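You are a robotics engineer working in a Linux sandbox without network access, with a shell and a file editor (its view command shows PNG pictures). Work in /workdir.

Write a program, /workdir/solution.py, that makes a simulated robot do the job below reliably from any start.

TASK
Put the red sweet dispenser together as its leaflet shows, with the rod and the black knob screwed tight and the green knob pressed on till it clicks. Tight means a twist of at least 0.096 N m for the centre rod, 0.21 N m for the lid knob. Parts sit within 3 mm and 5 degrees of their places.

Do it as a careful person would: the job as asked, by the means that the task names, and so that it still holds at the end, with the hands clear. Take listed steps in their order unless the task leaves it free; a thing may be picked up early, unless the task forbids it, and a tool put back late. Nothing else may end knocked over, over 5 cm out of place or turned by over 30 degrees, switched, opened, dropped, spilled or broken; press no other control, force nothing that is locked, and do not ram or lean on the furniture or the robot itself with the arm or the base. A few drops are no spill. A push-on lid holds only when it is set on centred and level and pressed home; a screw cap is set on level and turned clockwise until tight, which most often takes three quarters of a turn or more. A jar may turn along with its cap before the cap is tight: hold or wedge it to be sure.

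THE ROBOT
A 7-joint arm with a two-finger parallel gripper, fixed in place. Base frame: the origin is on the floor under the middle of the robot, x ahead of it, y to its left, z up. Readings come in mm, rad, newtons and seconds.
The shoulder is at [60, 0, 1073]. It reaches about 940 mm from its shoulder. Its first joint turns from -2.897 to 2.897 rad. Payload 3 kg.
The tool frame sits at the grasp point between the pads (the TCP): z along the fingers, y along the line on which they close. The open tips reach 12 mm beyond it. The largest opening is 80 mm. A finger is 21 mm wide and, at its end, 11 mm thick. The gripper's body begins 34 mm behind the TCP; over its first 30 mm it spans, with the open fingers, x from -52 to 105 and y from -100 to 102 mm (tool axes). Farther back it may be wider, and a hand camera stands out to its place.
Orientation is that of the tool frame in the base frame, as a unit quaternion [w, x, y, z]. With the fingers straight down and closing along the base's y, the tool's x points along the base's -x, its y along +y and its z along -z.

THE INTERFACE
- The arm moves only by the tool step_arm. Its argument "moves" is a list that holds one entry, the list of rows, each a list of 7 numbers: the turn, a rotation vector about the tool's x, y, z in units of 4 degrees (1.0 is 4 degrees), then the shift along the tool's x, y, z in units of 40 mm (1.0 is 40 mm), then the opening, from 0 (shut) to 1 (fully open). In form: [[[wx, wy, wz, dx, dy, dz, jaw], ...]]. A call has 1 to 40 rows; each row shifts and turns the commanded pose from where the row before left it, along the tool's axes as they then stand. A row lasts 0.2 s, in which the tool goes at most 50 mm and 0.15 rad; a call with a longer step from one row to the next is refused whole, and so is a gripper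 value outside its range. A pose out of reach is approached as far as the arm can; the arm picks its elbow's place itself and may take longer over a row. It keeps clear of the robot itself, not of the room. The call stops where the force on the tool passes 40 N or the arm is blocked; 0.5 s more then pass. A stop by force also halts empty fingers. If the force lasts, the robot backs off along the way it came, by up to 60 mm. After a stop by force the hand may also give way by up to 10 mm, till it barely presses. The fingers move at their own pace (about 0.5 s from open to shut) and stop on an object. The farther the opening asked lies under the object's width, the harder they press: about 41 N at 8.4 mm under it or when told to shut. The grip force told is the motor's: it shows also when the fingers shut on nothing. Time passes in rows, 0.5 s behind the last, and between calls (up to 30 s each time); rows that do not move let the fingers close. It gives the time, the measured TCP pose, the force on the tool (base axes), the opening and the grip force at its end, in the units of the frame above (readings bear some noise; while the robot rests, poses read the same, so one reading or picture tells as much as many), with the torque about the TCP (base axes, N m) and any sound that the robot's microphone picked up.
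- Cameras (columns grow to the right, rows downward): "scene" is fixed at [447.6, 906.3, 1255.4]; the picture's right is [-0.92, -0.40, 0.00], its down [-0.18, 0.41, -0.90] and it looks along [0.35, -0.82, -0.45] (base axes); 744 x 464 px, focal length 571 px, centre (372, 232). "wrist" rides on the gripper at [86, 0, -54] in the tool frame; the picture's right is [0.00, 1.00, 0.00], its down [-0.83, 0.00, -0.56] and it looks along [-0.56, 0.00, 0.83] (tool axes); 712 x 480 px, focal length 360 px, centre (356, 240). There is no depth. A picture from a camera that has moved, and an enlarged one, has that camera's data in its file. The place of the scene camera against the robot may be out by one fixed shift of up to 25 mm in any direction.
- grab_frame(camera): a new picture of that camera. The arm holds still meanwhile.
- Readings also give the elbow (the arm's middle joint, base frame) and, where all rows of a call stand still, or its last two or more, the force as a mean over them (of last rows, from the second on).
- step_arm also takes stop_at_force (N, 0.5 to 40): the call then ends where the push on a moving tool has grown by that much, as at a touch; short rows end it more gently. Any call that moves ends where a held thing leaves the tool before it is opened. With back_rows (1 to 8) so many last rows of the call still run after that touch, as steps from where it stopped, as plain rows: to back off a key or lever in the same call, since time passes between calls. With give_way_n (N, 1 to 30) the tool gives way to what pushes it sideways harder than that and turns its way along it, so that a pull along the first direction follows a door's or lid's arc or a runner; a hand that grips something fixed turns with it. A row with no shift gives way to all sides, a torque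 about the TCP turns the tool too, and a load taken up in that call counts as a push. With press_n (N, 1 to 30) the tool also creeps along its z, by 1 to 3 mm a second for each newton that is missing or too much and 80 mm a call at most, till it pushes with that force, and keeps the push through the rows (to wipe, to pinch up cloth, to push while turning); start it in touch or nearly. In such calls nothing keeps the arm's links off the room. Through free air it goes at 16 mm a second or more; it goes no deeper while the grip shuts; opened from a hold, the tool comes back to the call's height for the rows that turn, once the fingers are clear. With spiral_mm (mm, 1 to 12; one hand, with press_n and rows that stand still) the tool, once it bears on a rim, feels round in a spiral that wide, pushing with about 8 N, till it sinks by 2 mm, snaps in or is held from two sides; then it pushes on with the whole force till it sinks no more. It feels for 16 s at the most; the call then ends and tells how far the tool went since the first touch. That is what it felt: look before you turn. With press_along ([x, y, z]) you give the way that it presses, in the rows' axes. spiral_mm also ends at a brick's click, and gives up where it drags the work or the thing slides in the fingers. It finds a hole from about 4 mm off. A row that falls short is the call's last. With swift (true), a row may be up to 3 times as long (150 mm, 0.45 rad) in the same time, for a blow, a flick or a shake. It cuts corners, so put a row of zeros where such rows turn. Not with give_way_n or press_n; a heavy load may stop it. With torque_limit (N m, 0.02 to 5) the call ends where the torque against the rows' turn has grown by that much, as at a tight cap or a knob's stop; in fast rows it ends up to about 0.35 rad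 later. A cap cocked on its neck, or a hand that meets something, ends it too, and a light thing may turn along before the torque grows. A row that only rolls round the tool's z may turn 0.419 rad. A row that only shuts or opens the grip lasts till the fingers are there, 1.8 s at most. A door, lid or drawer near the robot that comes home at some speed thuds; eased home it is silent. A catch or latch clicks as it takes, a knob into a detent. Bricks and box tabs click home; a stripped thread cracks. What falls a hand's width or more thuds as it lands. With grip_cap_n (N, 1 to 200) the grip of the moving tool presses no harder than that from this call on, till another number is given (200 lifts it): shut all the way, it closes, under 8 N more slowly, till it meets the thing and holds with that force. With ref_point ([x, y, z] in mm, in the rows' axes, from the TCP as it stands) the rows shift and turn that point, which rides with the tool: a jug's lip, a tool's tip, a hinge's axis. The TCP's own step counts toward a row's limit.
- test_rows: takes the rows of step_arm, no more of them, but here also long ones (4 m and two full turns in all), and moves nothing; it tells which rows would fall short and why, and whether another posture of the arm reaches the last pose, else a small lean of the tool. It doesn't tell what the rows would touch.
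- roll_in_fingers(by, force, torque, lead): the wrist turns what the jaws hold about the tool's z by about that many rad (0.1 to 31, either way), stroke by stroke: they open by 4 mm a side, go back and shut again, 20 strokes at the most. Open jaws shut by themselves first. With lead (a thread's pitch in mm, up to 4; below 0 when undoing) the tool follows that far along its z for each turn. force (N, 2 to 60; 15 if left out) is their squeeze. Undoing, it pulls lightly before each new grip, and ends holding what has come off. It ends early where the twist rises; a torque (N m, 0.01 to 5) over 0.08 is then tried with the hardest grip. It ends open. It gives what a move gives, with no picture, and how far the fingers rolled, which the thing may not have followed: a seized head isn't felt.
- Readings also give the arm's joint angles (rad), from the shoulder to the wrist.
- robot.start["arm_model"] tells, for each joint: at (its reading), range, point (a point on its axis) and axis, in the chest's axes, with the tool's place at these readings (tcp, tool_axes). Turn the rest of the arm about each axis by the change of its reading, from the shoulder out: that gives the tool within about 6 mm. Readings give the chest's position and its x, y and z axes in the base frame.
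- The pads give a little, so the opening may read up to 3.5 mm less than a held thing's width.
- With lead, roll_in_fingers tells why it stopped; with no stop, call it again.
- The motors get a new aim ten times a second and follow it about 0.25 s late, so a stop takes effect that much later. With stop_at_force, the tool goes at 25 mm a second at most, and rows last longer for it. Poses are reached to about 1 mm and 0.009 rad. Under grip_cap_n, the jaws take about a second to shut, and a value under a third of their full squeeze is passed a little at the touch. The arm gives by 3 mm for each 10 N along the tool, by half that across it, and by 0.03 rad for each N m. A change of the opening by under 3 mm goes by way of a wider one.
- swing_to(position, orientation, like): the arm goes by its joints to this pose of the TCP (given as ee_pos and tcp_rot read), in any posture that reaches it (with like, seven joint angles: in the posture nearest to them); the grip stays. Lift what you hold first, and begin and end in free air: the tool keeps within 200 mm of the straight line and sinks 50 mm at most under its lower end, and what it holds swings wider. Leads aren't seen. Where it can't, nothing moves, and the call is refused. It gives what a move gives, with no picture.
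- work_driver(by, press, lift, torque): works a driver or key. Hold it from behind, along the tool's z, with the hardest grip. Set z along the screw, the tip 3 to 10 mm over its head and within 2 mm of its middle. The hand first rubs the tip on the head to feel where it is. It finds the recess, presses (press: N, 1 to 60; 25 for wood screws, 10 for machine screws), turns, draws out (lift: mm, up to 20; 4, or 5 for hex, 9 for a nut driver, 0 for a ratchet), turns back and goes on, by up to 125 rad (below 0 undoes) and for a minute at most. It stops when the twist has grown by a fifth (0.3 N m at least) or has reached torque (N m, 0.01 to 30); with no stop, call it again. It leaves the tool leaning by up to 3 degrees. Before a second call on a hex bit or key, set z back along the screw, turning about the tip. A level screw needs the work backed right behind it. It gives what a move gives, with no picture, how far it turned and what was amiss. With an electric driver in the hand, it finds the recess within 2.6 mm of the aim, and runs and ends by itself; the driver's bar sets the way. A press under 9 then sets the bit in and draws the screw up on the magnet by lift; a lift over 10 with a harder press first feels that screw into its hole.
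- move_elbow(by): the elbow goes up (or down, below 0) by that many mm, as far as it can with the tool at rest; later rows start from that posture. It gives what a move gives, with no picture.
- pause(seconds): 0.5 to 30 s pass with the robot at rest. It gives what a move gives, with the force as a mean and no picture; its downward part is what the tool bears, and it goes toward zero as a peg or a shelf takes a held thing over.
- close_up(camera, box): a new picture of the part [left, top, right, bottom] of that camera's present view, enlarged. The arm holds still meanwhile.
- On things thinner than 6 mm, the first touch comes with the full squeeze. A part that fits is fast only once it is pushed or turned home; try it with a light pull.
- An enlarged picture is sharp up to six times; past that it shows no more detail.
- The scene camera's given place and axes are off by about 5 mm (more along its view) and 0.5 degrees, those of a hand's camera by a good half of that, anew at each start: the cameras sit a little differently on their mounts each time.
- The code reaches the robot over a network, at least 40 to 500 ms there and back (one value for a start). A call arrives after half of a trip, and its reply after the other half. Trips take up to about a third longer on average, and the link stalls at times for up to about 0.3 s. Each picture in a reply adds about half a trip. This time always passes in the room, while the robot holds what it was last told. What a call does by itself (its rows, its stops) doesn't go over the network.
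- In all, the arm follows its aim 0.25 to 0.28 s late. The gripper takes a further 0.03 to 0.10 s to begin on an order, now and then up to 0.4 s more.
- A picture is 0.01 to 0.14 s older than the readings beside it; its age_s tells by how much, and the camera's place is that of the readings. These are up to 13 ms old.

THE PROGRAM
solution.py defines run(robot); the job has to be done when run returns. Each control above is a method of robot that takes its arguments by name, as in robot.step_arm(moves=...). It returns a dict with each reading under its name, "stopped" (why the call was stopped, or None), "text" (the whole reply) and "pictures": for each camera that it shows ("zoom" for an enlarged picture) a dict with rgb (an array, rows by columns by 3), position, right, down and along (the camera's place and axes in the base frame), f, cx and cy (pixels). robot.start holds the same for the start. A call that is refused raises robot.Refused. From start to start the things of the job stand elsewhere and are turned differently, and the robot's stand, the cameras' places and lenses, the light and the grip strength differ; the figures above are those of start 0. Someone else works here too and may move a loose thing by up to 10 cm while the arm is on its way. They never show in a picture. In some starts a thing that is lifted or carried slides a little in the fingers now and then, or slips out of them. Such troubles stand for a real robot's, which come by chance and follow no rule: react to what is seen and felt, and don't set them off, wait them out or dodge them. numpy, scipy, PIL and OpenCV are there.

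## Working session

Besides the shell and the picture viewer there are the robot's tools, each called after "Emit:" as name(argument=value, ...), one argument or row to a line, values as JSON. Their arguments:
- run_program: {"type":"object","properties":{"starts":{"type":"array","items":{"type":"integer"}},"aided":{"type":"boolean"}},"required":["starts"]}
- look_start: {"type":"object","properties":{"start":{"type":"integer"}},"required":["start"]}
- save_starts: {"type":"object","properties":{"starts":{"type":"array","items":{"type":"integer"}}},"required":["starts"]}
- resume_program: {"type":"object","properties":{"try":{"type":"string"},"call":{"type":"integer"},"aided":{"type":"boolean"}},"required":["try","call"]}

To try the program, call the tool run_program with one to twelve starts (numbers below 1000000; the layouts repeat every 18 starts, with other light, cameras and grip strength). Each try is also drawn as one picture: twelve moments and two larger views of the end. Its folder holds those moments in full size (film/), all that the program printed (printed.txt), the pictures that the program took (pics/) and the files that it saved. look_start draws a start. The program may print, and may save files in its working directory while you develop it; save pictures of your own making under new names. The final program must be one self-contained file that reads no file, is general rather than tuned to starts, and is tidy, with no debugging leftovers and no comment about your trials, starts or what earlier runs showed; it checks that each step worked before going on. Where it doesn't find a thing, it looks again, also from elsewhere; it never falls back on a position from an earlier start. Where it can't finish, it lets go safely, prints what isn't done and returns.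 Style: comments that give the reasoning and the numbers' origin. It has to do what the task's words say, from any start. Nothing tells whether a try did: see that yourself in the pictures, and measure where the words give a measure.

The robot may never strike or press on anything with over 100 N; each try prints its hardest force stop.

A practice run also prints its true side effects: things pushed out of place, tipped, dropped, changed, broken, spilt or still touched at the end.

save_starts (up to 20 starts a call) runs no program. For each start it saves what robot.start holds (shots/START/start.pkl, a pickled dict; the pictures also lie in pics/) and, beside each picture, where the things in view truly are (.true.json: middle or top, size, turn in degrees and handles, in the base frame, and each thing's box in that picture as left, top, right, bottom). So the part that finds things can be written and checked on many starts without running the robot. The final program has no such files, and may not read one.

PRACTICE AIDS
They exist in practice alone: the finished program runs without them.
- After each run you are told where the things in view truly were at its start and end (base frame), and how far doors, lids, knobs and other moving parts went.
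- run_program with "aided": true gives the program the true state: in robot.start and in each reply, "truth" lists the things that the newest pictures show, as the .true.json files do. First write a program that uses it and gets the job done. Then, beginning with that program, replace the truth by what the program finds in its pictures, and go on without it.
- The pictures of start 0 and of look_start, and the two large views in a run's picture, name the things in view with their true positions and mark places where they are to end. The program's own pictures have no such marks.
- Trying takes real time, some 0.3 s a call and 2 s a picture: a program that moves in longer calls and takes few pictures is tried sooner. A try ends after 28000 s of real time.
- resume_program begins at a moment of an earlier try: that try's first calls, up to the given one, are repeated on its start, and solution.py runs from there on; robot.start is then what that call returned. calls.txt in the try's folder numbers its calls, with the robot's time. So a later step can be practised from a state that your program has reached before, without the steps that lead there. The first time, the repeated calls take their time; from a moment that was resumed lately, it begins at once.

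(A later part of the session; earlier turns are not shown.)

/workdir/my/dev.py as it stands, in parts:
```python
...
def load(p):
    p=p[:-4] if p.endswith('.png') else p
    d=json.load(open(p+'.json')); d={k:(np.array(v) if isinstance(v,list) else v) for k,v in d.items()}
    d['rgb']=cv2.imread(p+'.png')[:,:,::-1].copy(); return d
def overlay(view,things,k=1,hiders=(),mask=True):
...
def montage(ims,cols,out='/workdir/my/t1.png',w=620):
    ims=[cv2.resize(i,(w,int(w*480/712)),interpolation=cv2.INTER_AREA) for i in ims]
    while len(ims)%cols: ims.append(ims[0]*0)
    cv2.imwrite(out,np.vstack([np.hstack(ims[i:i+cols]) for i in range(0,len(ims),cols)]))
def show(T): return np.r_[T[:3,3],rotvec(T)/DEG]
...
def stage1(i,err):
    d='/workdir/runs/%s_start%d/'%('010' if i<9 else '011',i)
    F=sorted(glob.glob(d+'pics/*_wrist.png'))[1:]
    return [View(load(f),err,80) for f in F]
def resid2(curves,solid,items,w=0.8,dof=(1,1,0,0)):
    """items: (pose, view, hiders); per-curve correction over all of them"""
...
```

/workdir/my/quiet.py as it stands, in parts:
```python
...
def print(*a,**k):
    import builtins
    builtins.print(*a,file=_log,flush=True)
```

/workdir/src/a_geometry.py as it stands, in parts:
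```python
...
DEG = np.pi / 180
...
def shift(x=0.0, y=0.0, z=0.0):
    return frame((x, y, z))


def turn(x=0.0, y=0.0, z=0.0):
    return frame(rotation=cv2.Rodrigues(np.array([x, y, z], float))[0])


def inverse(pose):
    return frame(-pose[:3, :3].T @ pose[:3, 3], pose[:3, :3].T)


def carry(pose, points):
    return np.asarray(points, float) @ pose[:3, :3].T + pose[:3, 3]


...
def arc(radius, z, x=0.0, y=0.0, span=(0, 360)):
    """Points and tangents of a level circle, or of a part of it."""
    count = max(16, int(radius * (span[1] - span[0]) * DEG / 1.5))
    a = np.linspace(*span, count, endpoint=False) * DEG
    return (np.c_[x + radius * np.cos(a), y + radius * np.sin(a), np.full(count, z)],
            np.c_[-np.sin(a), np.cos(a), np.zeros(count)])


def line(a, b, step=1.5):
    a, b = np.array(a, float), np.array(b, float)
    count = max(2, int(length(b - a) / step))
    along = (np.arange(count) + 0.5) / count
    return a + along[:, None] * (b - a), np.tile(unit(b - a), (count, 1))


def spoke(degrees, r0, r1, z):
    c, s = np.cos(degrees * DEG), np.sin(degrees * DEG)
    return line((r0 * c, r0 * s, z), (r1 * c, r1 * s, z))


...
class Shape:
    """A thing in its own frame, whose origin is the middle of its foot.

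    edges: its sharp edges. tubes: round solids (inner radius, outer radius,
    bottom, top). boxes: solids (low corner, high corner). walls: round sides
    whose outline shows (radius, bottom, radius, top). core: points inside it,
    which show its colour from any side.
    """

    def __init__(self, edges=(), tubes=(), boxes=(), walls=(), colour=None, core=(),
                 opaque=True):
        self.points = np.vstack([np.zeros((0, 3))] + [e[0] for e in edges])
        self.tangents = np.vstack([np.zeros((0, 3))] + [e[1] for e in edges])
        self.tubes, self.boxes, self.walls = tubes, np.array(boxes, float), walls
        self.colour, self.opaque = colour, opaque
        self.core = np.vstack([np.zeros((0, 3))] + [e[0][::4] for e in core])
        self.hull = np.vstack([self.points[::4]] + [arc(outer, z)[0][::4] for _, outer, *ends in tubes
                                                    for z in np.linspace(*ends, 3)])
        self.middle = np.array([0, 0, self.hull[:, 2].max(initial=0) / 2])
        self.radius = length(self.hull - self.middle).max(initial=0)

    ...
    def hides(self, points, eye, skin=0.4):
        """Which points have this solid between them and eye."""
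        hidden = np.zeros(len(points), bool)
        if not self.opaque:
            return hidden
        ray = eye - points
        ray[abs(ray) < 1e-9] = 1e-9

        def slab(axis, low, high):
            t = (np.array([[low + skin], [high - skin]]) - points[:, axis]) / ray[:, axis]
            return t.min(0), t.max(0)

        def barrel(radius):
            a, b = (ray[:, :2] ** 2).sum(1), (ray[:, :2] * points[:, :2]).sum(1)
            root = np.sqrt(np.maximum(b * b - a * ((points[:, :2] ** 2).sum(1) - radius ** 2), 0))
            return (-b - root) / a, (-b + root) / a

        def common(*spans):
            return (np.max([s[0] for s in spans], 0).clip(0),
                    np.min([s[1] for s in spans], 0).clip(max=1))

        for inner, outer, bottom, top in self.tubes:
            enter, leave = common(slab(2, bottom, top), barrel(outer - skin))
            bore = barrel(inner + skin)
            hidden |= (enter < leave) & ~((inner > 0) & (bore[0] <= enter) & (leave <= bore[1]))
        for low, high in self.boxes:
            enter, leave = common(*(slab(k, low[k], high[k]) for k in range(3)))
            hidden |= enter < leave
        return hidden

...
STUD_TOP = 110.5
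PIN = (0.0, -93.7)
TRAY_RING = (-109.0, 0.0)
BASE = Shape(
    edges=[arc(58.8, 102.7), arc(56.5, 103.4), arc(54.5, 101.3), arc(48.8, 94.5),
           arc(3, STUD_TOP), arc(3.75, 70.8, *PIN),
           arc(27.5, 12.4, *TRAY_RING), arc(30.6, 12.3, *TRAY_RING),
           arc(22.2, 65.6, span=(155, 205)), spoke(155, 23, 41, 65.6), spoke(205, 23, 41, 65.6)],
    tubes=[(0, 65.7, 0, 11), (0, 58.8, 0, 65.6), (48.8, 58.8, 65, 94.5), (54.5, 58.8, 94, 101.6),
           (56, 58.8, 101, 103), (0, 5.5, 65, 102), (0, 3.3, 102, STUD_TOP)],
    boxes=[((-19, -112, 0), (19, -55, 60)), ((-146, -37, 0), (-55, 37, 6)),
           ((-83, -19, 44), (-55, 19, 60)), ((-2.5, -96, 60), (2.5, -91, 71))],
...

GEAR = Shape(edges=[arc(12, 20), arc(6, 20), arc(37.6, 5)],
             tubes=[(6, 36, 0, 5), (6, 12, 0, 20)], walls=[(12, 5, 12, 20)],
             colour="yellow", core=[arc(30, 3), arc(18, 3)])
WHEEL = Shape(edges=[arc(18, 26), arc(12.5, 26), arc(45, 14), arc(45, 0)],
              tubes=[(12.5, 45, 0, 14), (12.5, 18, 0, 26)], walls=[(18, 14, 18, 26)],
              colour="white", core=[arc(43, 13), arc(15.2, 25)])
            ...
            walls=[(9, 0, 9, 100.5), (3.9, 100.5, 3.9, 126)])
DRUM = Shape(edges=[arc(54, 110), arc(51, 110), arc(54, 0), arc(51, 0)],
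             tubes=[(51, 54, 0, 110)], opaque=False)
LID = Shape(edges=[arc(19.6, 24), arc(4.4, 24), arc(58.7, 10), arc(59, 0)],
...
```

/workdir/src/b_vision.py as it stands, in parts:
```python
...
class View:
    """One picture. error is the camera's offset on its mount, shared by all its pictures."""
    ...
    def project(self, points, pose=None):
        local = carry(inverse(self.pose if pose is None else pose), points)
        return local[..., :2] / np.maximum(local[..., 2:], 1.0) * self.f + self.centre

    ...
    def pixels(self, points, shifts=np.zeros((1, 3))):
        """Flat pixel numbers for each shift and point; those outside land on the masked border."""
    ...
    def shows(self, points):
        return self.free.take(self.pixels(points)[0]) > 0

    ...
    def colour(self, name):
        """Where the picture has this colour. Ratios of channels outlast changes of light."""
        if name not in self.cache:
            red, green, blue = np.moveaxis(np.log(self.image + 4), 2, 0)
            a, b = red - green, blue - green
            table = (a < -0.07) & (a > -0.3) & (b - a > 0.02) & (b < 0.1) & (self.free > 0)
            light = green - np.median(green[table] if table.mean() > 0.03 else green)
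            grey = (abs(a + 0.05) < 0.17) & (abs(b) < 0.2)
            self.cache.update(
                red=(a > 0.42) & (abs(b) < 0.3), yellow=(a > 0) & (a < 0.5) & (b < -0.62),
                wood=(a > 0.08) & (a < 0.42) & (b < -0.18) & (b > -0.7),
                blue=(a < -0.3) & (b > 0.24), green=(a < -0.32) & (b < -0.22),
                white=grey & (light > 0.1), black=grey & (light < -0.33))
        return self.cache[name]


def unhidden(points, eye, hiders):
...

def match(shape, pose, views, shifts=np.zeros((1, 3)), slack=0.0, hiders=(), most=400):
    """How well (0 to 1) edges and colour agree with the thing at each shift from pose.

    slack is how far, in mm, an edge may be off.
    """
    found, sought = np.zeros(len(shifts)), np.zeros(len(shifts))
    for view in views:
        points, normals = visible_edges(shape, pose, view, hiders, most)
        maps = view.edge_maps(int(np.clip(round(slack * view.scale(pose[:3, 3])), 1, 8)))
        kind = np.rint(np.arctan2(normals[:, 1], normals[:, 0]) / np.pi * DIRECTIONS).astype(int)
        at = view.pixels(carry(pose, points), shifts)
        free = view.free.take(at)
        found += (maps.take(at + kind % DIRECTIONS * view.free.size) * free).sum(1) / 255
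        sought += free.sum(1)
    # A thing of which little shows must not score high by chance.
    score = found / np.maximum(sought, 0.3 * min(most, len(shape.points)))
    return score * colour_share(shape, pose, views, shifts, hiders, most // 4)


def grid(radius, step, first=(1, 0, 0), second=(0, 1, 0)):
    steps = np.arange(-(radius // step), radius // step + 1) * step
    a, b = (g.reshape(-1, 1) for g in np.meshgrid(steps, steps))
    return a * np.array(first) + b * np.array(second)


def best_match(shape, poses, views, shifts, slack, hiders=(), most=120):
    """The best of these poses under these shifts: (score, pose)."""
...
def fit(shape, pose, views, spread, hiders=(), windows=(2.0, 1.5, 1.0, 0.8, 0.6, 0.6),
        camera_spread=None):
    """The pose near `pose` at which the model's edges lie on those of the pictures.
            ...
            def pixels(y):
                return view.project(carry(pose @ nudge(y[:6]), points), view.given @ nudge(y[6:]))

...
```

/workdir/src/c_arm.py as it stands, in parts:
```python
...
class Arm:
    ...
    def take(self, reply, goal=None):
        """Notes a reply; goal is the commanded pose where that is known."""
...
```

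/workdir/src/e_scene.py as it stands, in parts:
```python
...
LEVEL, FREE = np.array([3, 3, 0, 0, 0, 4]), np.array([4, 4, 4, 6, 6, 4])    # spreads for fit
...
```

View /workdir/my/t1.png

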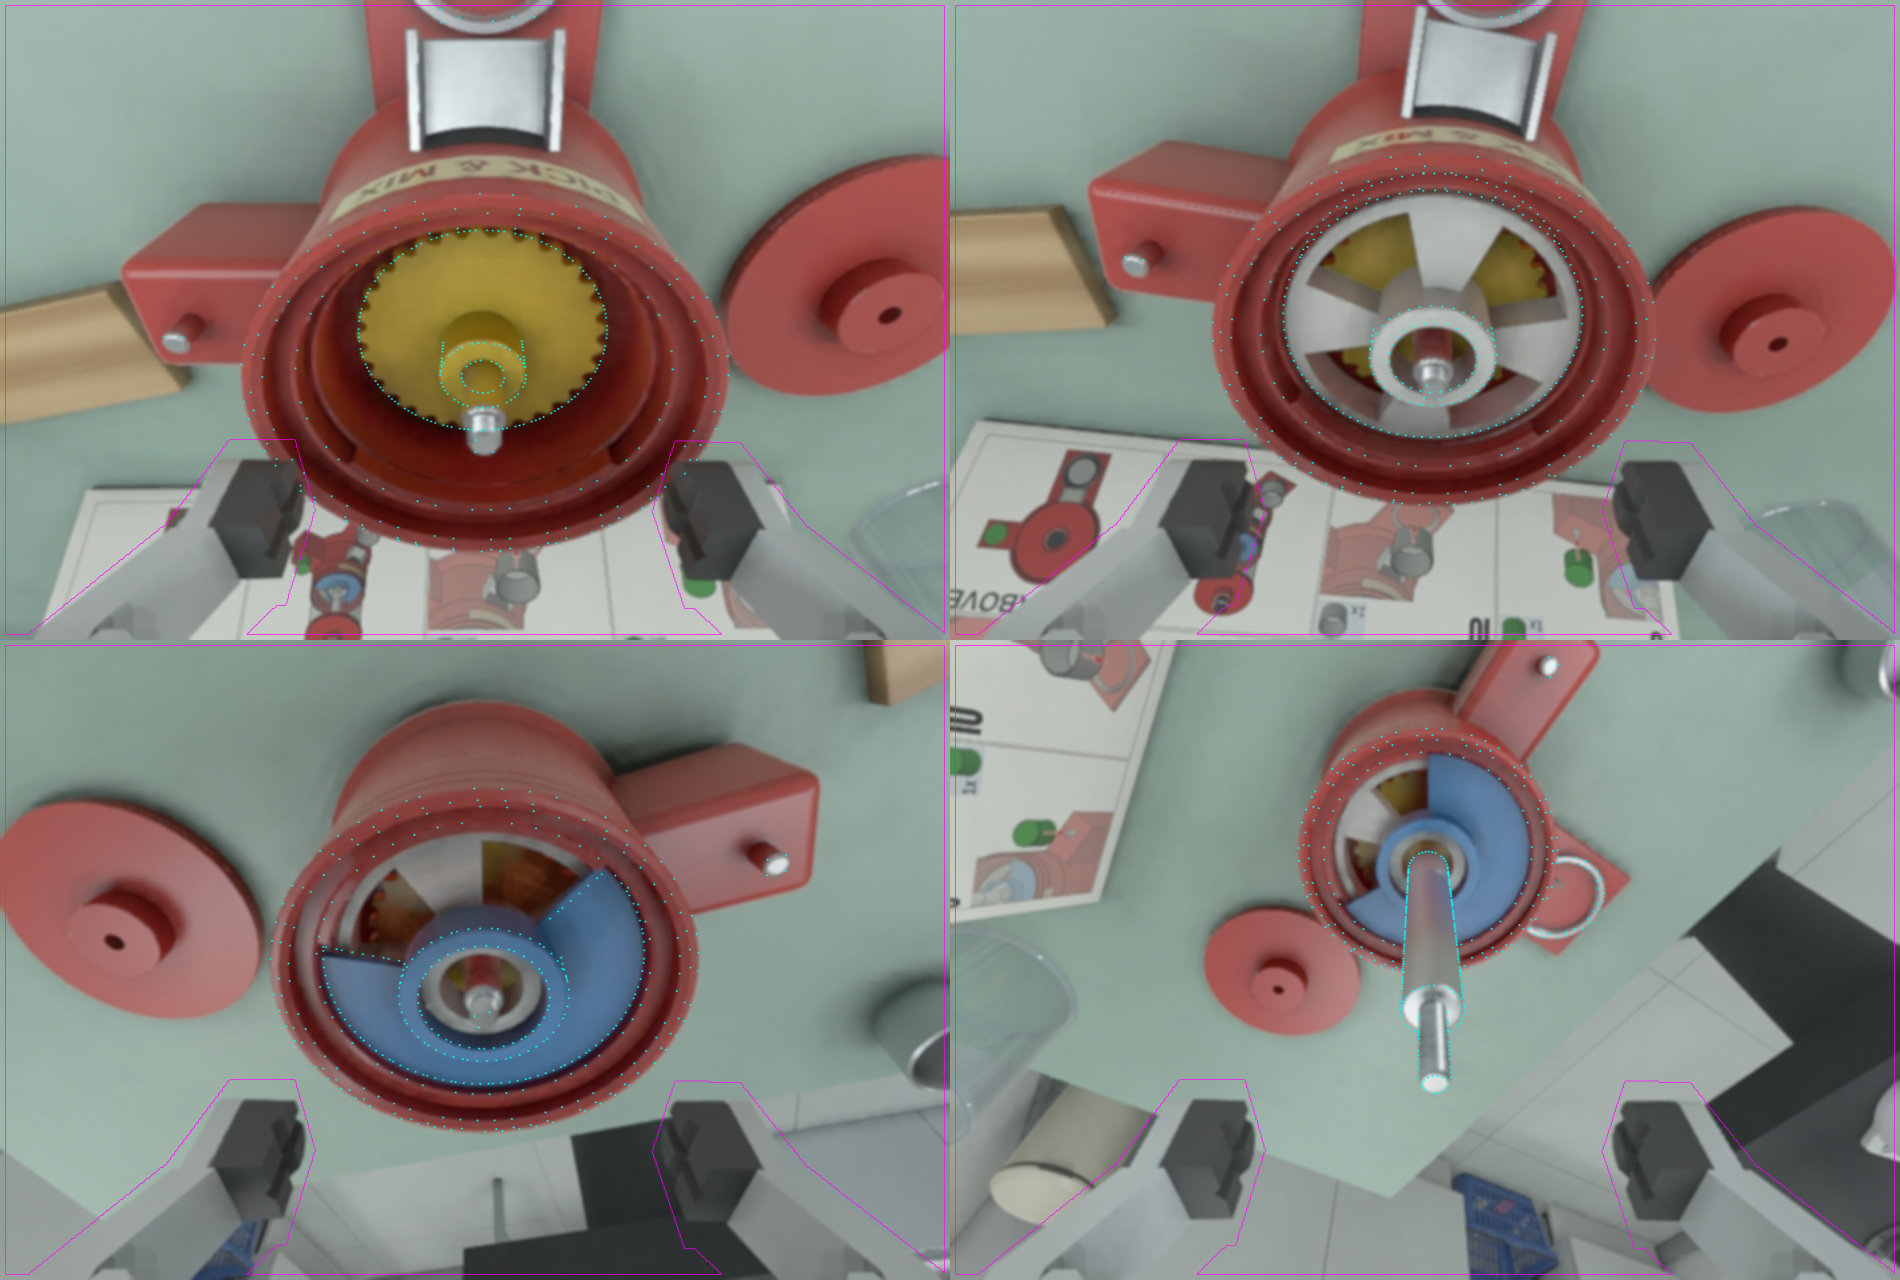

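```bash
cd /workdir; cat > my/t12.py <<'E'
exec(open('/workdir/my/dev.py').read())
err=np.r_[-2.17,.08,-1.68,np.array([.17,-.05,-.21])*DEG]; site=shift(633.43,55.48,740.4)@turn(z=.06*DEG)
d='runs/012_start1/pics/'
V=[View(load(d+n),err,w) for n,w in (('143_wrist',80),('145_zoom',80),('147_zoom',80),('152_zoom',3.5),('155_zoom',3.5))]
T=shift(835,360,740.4); T=best_match(DRUM,[T],V[:2],grid(8,1),1)[1]; T=fit(DRUM,T,V[:3],LEVEL*[1,1,1,1,1,0]); print(show(T))
held=inverse(V[3].tool)@T; print(show(held))
T3=fit(DRUM,T,[V[3]],FREE/2); print(show(inverse(T)@T3))
T4=V[4].tool@held; print(show(inverse(site)@T4)); T5=fit(DRUM,T4,[V[4]],FREE/2,windows=(3,2,1.5,1,.8)); print(show(inverse(site)@T5))
montage([overlay(V[2],[(DRUM,T)],2),overlay(V[3],[(DRUM,T)],2),overlay(V[4],[(DRUM,T4)],2),overlay(V[4],[(DRUM,T5),(BASE,site)],2)],2,w=950)
E
export OMP_NUM_THREADS=1 OPENBLAS_NUM_THREADS=1; python3 my/t12.py
```

```text
[834.07 359.7  740.4    0.     0.     0.  ]
[  18.83  -51.43  106.3    85.52 -148.22   -7.73]
[ 0.55  0.24 -0.16 -0.03 -0.08  0.  ]
[  1.72   2.66 111.86  -0.12   0.06 -46.68]
[  2.01   2.89 111.23   0.06   0.22 -46.68]
```

View /workdir/my/t1.png

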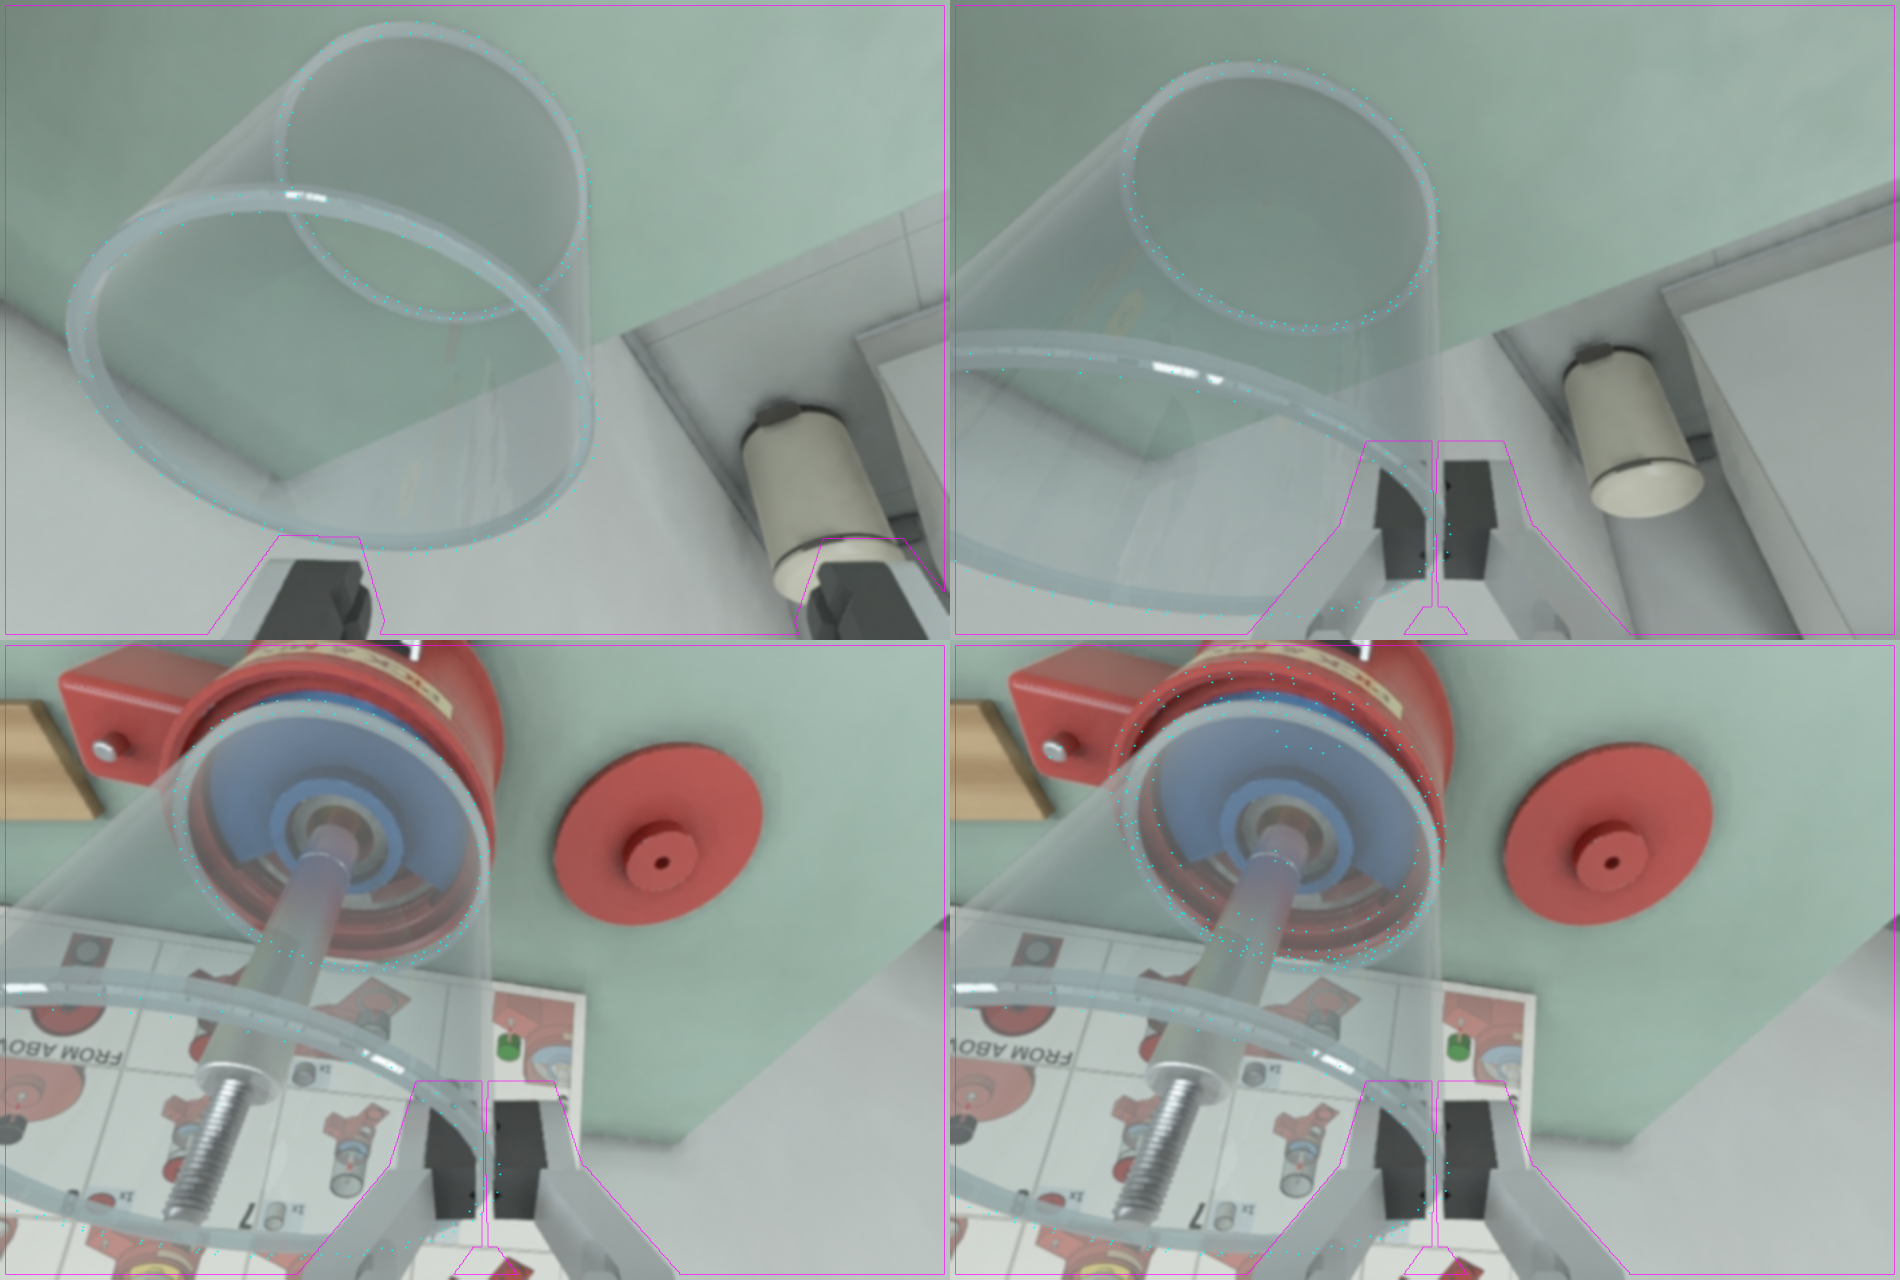

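```bash
cd /workdir; cat > my/t13.py <<'E'
exec(open('/workdir/my/dev.py').read())
import pickle
C=pickle.load(open('my/cals.pkl','rb'))
E=[line((-146,-37,6),(-146,37,6)),line((-144,-37,6),(-66,-37,6)),line((-144,37,6),(-66,37,6)),
   line((-19,-112,60),(19,-112,60)),line((-19,-110,60),(-19,-62,60)),line((19,-110,60),(19,-62,60)),
   line((-83,-19,54),(-62,-19,64)),line((-83,19,54),(-62,19,64)),line((-83,-16,54),(-62,-16,64)),line((-83,16,54),(-62,16,64)),line((-82,-16,44),(-82,16,44))]
X=Shape(edges=E,tubes=BASE.tubes)
ims=[]
for i in (4,9):
    site,err=C[i]; V=stage1(i,err)
    for k in (2,3,5)[:3]:
        ims.append(overlay(V[k if i==4 else {2:1,3:4,5:6}[k]],[(X,site)],2))
montage(ims[:4],2,w=980)
E
export OMP_NUM_THREADS=1 OPENBLAS_NUM_THREADS=1; python3 my/t13.py
```

```text
(no output)
```

View /workdir/my/t1.png

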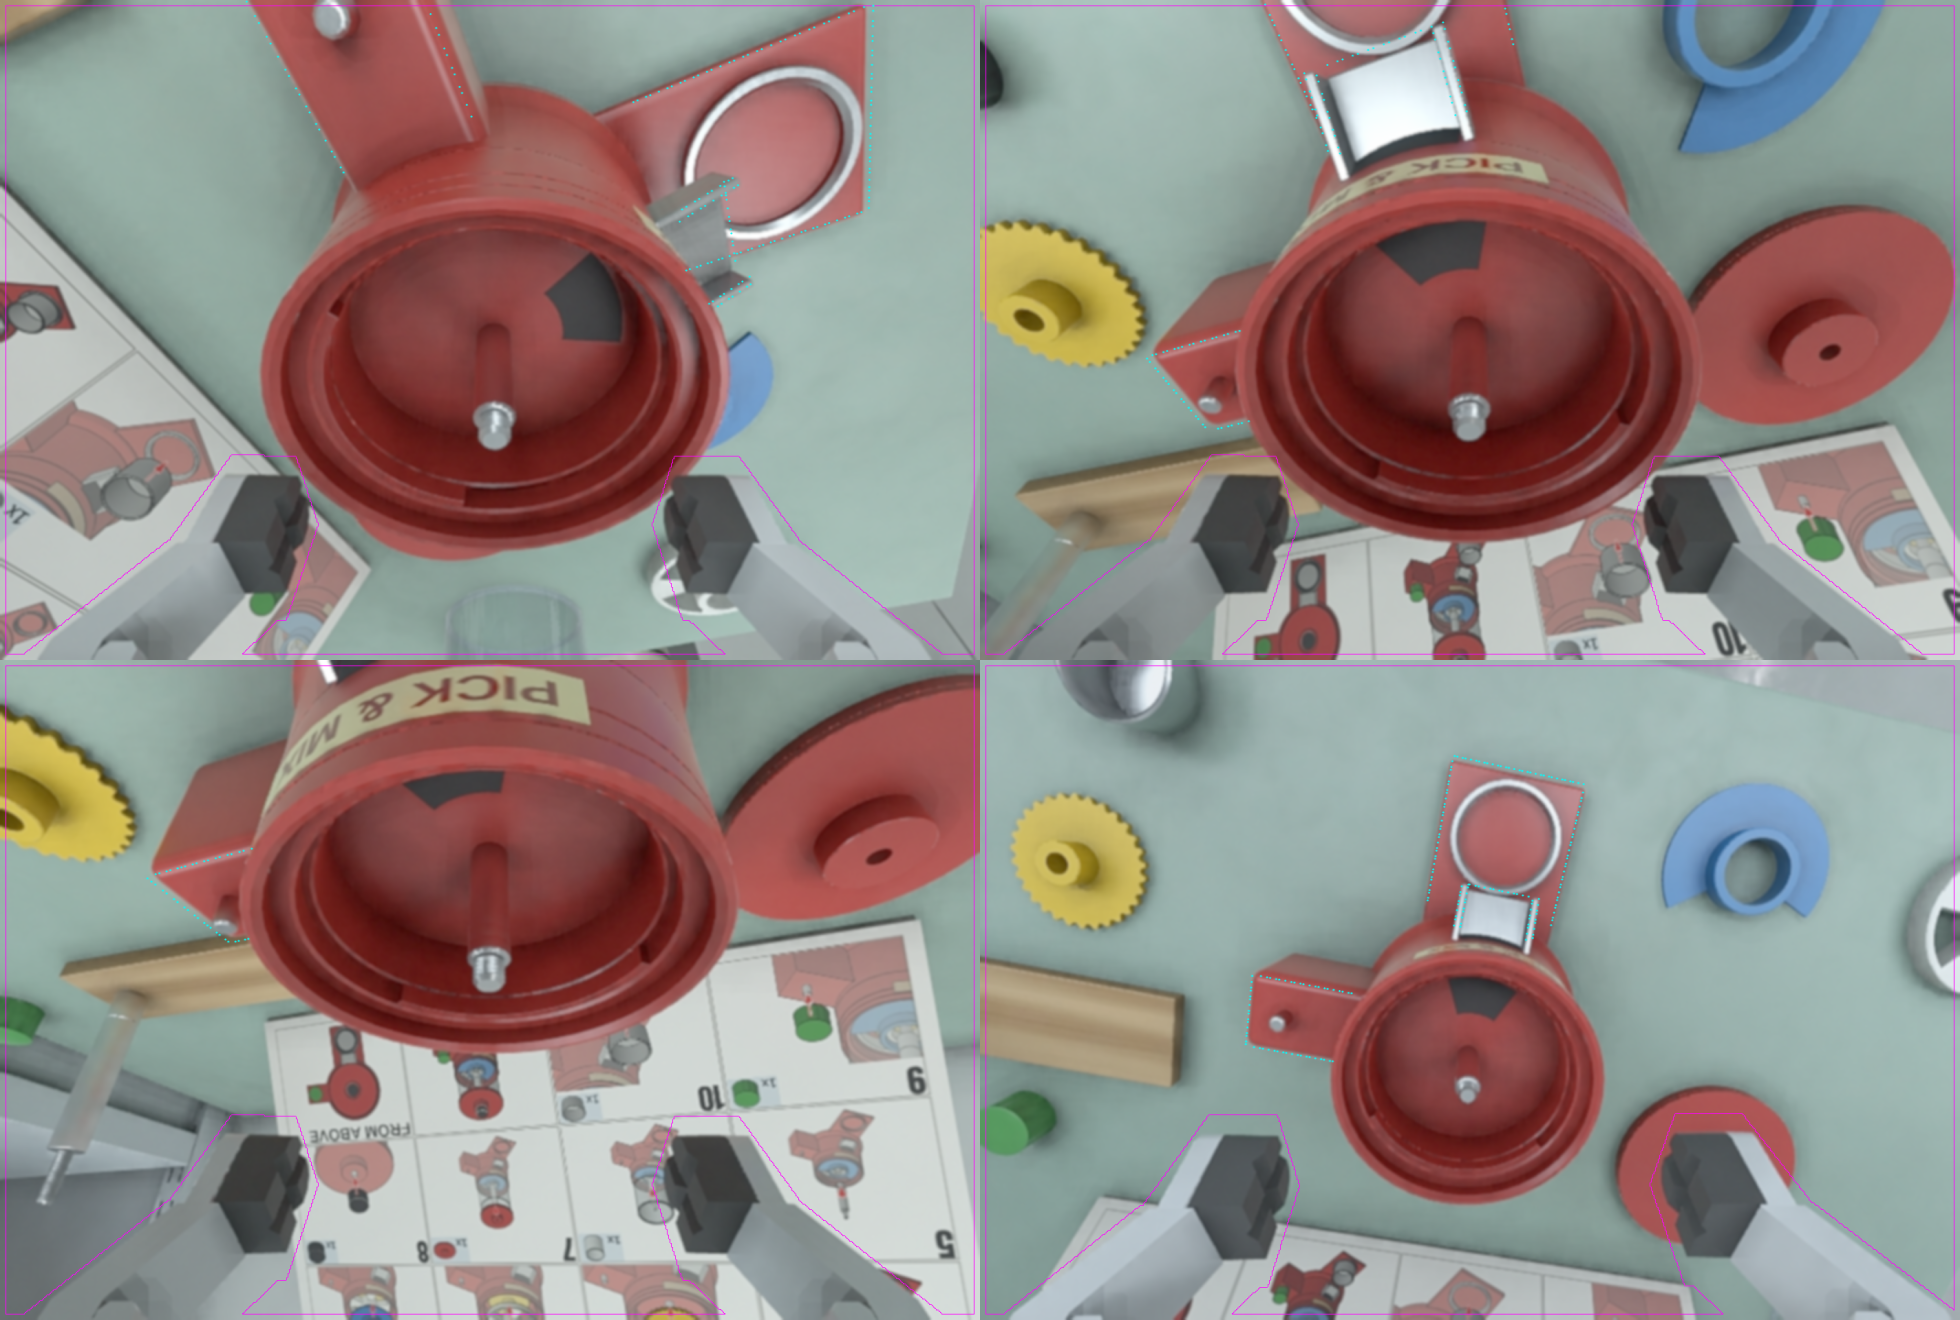

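```bash
cd /workdir; cat > my/t13.py <<'E'
exec(open('/workdir/my/dev.py').read())
import pickle
C=pickle.load(open('my/cals.pkl','rb'))
items=[]
for i in range(0,18,2):
    site,err=C[i]; V=stage1(i,err)
    items+=[(site,v,()) for v in V[1:]]
E=[line((-144,-35,6),(-144,35,6)),line((-143,-36,6),(-66,-36,6)),line((-143,36,6),(-66,36,6)),
   line((-17,-111.5,60),(17,-111.5,60)),line((-19.5,-108,60),(-19.5,-64,60)),line((19.5,-108,60),(19.5,-64,60)),
   line((-144,-35,0),(-144,35,0)),line((-143,-36,0),(-66,-36,0)),line((-143,36,0),(-66,36,0)),
   ]
S=Shape(tubes=BASE.tubes,boxes=[((-19, -111, 0), (19, -55, 60)), ((-144, -36, 0), (-55, 36, 6)),((-83, -19, 44), (-55, 19, 60))])
resid2(E,S,items,w=1.5)
resid2([arc(58.8, 102.7), arc(56.5, 103.4), arc(54.5, 101.3), arc(48.8, 94.5),arc(3, STUD_TOP), arc(3.75, 70.8, *PIN),arc(27.5, 12.4, *TRAY_RING), arc(30.6, 12.3, *TRAY_RING),arc(65.7,0),arc(65.7,6)],BASE,items,w=.8,dof=(1,1,1,1))
E
export OMP_NUM_THREADS=1 OPENBLAS_NUM_THREADS=1; python3 my/t13.py
```

```text
  curve [-144.    -34.24    6.  ] dr,dz,dx,dy [-0.  -0.2  0.   0. ] mad 0.24 w 1.00 2465
  curve [-142.25  -36.      6.  ] dr,dz,dx,dy [1.08 0.12 0.   0.  ] mad 0.70 w 0.74 2578
  curve [-142.25   36.      6.  ] dr,dz,dx,dy [-0.99 -0.06  0.    0.  ] mad 0.63 w 0.84 2501
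  curve [ -16.23 -111.5    60.  ] dr,dz,dx,dy [ 0.44 -1.22  0.    0.  ] mad 1.06 w 0.76 1167
  curve [ -19.5  -107.24   60.  ] dr,dz,dx,dy [ 0.19 -0.78  0.    0.  ] mad 0.50 w 0.98 1575
  curve [  19.5  -107.24   60.  ] dr,dz,dx,dy [ 0.04 -0.45  0.    0.  ] mad 1.81 w 0.59 1265
  curve [-144.    -34.24    0.  ] dr,dz,dx,dy [0.37 0.4  0.   0.  ] mad 0.33 w 1.00 1242
  curve [-142.25  -36.      0.  ] dr,dz,dx,dy [-0.82 -2.17  0.    0.  ] mad 0.75 w 0.78 1353
  curve [-142.25   36.      0.  ] dr,dz,dx,dy [ 0.84 -1.75  0.    0.  ] mad 0.34 w 0.96 988
  curve [ 58.8   0.  102.7] dr,dz,dx,dy [-0.02  0.09 -0.06 -0.  ] mad 0.23 w 0.96 16019
  curve [ 56.5   0.  103.4] dr,dz,dx,dy [0.02 0.02 0.03 0.  ] mad 0.49 w 0.85 15498
  curve [ 54.5   0.  101.3] dr,dz,dx,dy [-0.01  0.02 -0.02 -0.  ] mad 0.17 w 0.98 15172
  curve [48.8  0.  94.5] dr,dz,dx,dy [-0.03 -0.1  -0.01 -0.01] mad 0.23 w 0.93 13704
  curve [  3.    0.  110.5] dr,dz,dx,dy [ 0.04 -0.02  0.01  0.  ] mad 0.20 w 0.95 1152
  curve [  3.75 -93.7   70.8 ] dr,dz,dx,dy [-0.04 -0.34  0.19 -0.16] mad 0.34 w 0.98 878
  curve [-81.5   0.   12.4] dr,dz,dx,dy [ 0.06  0.11  0.1  -0.  ] mad 0.26 w 0.95 5744
  curve [-78.4   0.   12.3] dr,dz,dx,dy [-0.04 -0.11  0.03  0.01] mad 0.23 w 1.00 6179
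  curve [65.7  0.   0. ] dr,dz,dx,dy [-0.13  0.69  0.16 -0.01] mad 0.36 w 0.94 3016
  curve [65.7  0.   6. ] dr,dz,dx,dy [-0.04 -0.14 -0.08 -0.03] mad 0.47 w 0.98 4520
```

```bash
cd /workdir; cat > my/t12.py <<'E'
exec(open('/workdir/my/dev.py').read())
err=np.r_[-2.17,.08,-1.68,np.array([.17,-.05,-.21])*DEG]; site=shift(633.43,54.48,740.4)@turn(z=.06*DEG)
d='runs/012_start1/pics/'
def L(*a): return [View(load(d+n),err,80) for n in a]
def polarimg(v,T,z,r0,r1):
    a=np.linspace(0,2*np.pi,1400); r=np.linspace(r0,r1,int((r1-r0)*10)+1)[:,None]
    P=np.stack([r*np.cos(a),r*np.sin(a),z+0*r*a],-1); uv=v.project(carry(T,P)).astype(np.float32)
    im=cv2.remap(v.image,uv,None,cv2.INTER_CUBIC)[:,:,::-1].clip(0,255); im=(255*(im/255)**.7).astype(np.uint8)
    for k in range(int(np.ceil(r0)),int(r1)+1): im[int((k-r0)*10),:30 if k%5 else 80]=(255,255,0)
    return im
G=Shape(edges=[arc(12,20),arc(6,20)],tubes=GEAR.tubes,walls=GEAR.walls)
V=L('038_wrist','041_zoom','044_zoom'); T=fit(G,shift(592,-215.5,740.4),V,LEVEL*[1,1,1,1,1,0]); print(show(T),[show(fit(G,T,[v],LEVEL*[1,1,1,1,1,0]))[:2] for v in V])
resid2([arc(12,20),arc(6,20),arc(12,5)],GEAR,[(T,v,()) for v in V],dof=(1,1,0,0))
ims=[polarimg(V[2],T,5,32,42),polarimg(V[1],T,5,32,42),polarimg(V[2],T,20,3,15)]
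V=L('143_wrist','145_zoom','147_zoom'); T=shift(834.07,359.7,740.4)
ims+=[polarimg(v,T,z,45,60) for z in (110,0) for v in V[1:]]
cv2.imwrite('my/t1.png',np.vstack(ims))
E
export OMP_NUM_THREADS=1 OPENBLAS_NUM_THREADS=1; python3 my/t12.py
```

```text
[ 592.01 -215.6   740.4     0.      0.      0.  ] [array([ 592.52, -215.26]), array([ 591.94, -216.74]), array([ 591.97, -215.57])]
  curve [12.  0. 20.] dr,dz,dx,dy [-0.08 -0.26  0.    0.  ] mad 0.23 w 0.89 150
  curve [ 6.  0. 20.] dr,dz,dx,dy [-0.14  0.31  0.    0.  ] mad 0.29 w 0.96 75
  curve [12.  0.  5.] dr,dz,dx,dy [-0.27  0.14  0.    0.  ] mad 0.20 w 0.97 76
```

View /workdir/my/t1.png

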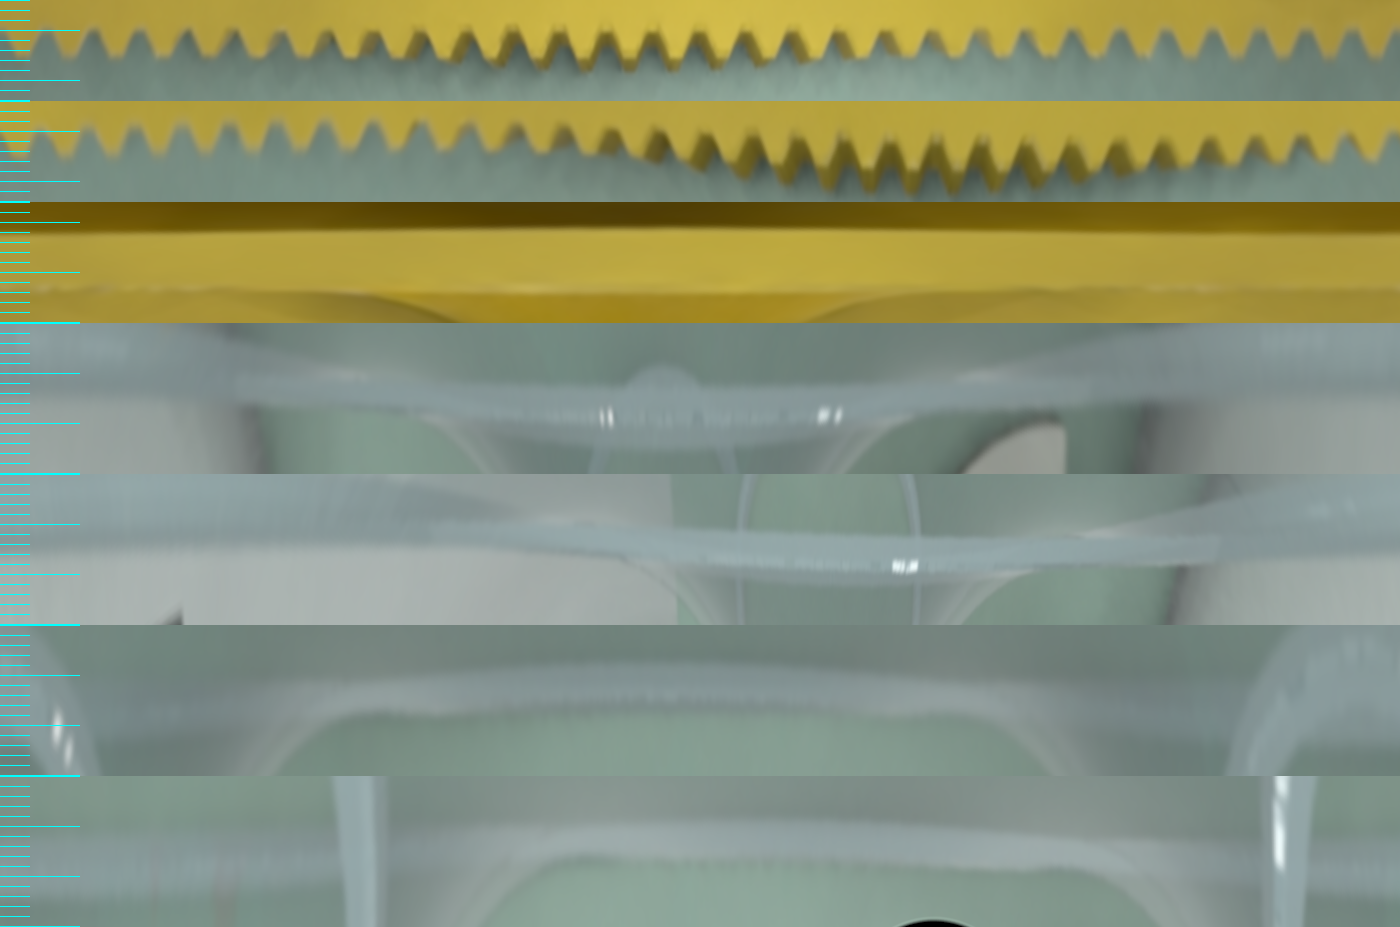

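```bash
cd /workdir; python3 - <<'E'
s=open('src/a_geometry.py').read()
s=s.replace("count = max(16, int(radius","count = max(48, int(radius")
s=s.replace('''    which show its colour from any side.
    """

    def __init__(self, edges=(), tubes=(), boxes=(), walls=(), colour=None, core=(),
                 opaque=True):''','''    which show its colour from any side. opaque: the tubes that can't be seen
    through, where those aren't all.
    """

    def __init__(self, edges=(), tubes=(), boxes=(), walls=(), colour=None, core=(),
                 opaque=None):''')
s=s.replace("self.colour, self.opaque = colour, opaque","self.colour, self.opaque = colour, opaque or tubes")
s=s.replace('''        if not self.opaque:
            return hidden
''','')
s=s.replace('''        for inner, outer, bottom, top in self.tubes:
            enter''','''        for inner, outer, bottom, top in self.opaque:
            enter''')
s=s.replace('''           arc(22.2, 65.6, span=(155, 205)), spoke(155, 23, 41, 65.6), spoke(205, 23, 41, 65.6)],''','''           line((-144, -34, 6), (-144, 34, 6)),
           *(line((-143, y, 6), (-70, y, 6)) for y in (-35, 35)),
           spoke(155, 23, 41, 65.6), spoke(205, 23, 41, 65.6)],''')
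s=s.replace("((-146, -37, 0), (-55, 37, 6))","((-144, -35, 0), (-55, 35, 6))")
s=s.replace("arc(3.75, 70.8, *PIN)","arc(3.75, 70.6, *PIN)").replace("PIN = (0.0, -93.7)","PIN = (0.0, -93.8)")
s=s.replace('''GEAR = Shape(edges=[arc(12, 20), arc(6, 20), arc(37.6, 5)],
             tubes=[(6, 36, 0, 5), (6, 12, 0, 20)], walls=[(12, 5, 12, 20)],''','''GEAR = Shape(edges=[arc(11.9, 19.9), arc(5.95, 20), arc(11.85, 5), arc(37.7, 5)],
             tubes=[(6, 36, 0, 5), (6, 12, 0, 20)], walls=[(11.9, 5, 11.9, 20)],''')
s=s.replace('''DRUM = Shape(edges=[arc(54, 110), arc(51, 110), arc(54, 0), arc(51, 0)],
             tubes=[(51, 54, 0, 110)], opaque=False)''','''# Of the clear drum, mainly a frosted band at each end shows.
DRUM = Shape(edges=[arc(r, z) for r in (51, 54) for z in (0, 3, 107, 110)],
             tubes=[(51, 54, 0, 110)], opaque=[(51, 54, 0, 3), (51, 54, 107, 110)])''')
open('src/a_geometry.py','w').write(s)

s=open('src/b_vision.py').read()
s=s.replace('''def match(shape, pose, views, shifts=np.zeros((1, 3)), slack=0.0, hiders=(), most=400):''','''def match(shape, pose, views, shifts=np.zeros((1, 3)), slack=0.0, hiders=(), most=400):''')
s=s.replace('''                white=grey & (light > 0.1), black=grey & (light < -0.33))''','''                white=grey & (light > 0.1), black=grey & (light < -0.33))
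            if self.near:
                # The hand's own shadow takes the brightness from what is close to it.
                self.cache.update(white=(a > -0.12) & (a < 0.3) & (abs(b) < 0.25))''')
open('src/b_vision.py','w').write(s)
E
cat > my/t14.py <<'E'
exec(open('/workdir/my/dev.py').read())
err=np.r_[-2.17,.08,-1.68,np.array([.17,-.05,-.21])*DEG]; site=shift(633.43,54.48,740.4)@turn(z=.06*DEG)
d='runs/012_start1/pics/'
for n,T in (('066_wrist',shift(566,393.7,740.4)),('071_zoom',shift(566,393.7,740.4)),('075_zoom',shift(566,393.7,740.4)),('085_wrist',site@shift(z=70.7))):
    v=View(load(d+n),err,80); im=np.log(v.image+4).reshape(-1,3); at=v.pixels(carry(T,WHEEL.core))[0]; at=at[v.free.take(at)>0]
    r,g,b=im.T; a=r-g; b=b-g; table=(a<-.07)&(a>-.3)&(b-a>.02)&(b<.1)
    print(n,'a',np.percentile(a[at],[5,50,95]),'b',np.percentile(b[at],[5,50,95]),'light',np.percentile(g[at]-np.median(g[table]),[5,50,95]),'table a,b',np.median(a[table]),np.median(b[table]))
E
python3 my/t14.py
```

```text
066_wrist a [-0.06 -0.05 -0.05] b [-0.04 -0.03 -0.03] light [0.32 0.37 0.4 ] table a,b -0.11594999 -0.049323082
071_zoom a [-0.06 -0.05 -0.05] b [-0.04 -0.04 -0.03] light [0.27 0.35 0.4 ] table a,b -0.2129097 -0.097846985
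075_zoom a [-0.1  -0.06 -0.05] b [-0.05 -0.04 -0.01] light [-1.07  0.07  0.25] table a,b -0.2129283 -0.09752083
085_wrist a [-0.06 -0.03  0.08] b [-0.04 -0.03 -0.03] light [-0.64 -0.09  0.28] table a,b -0.20056343 -0.09016752
```

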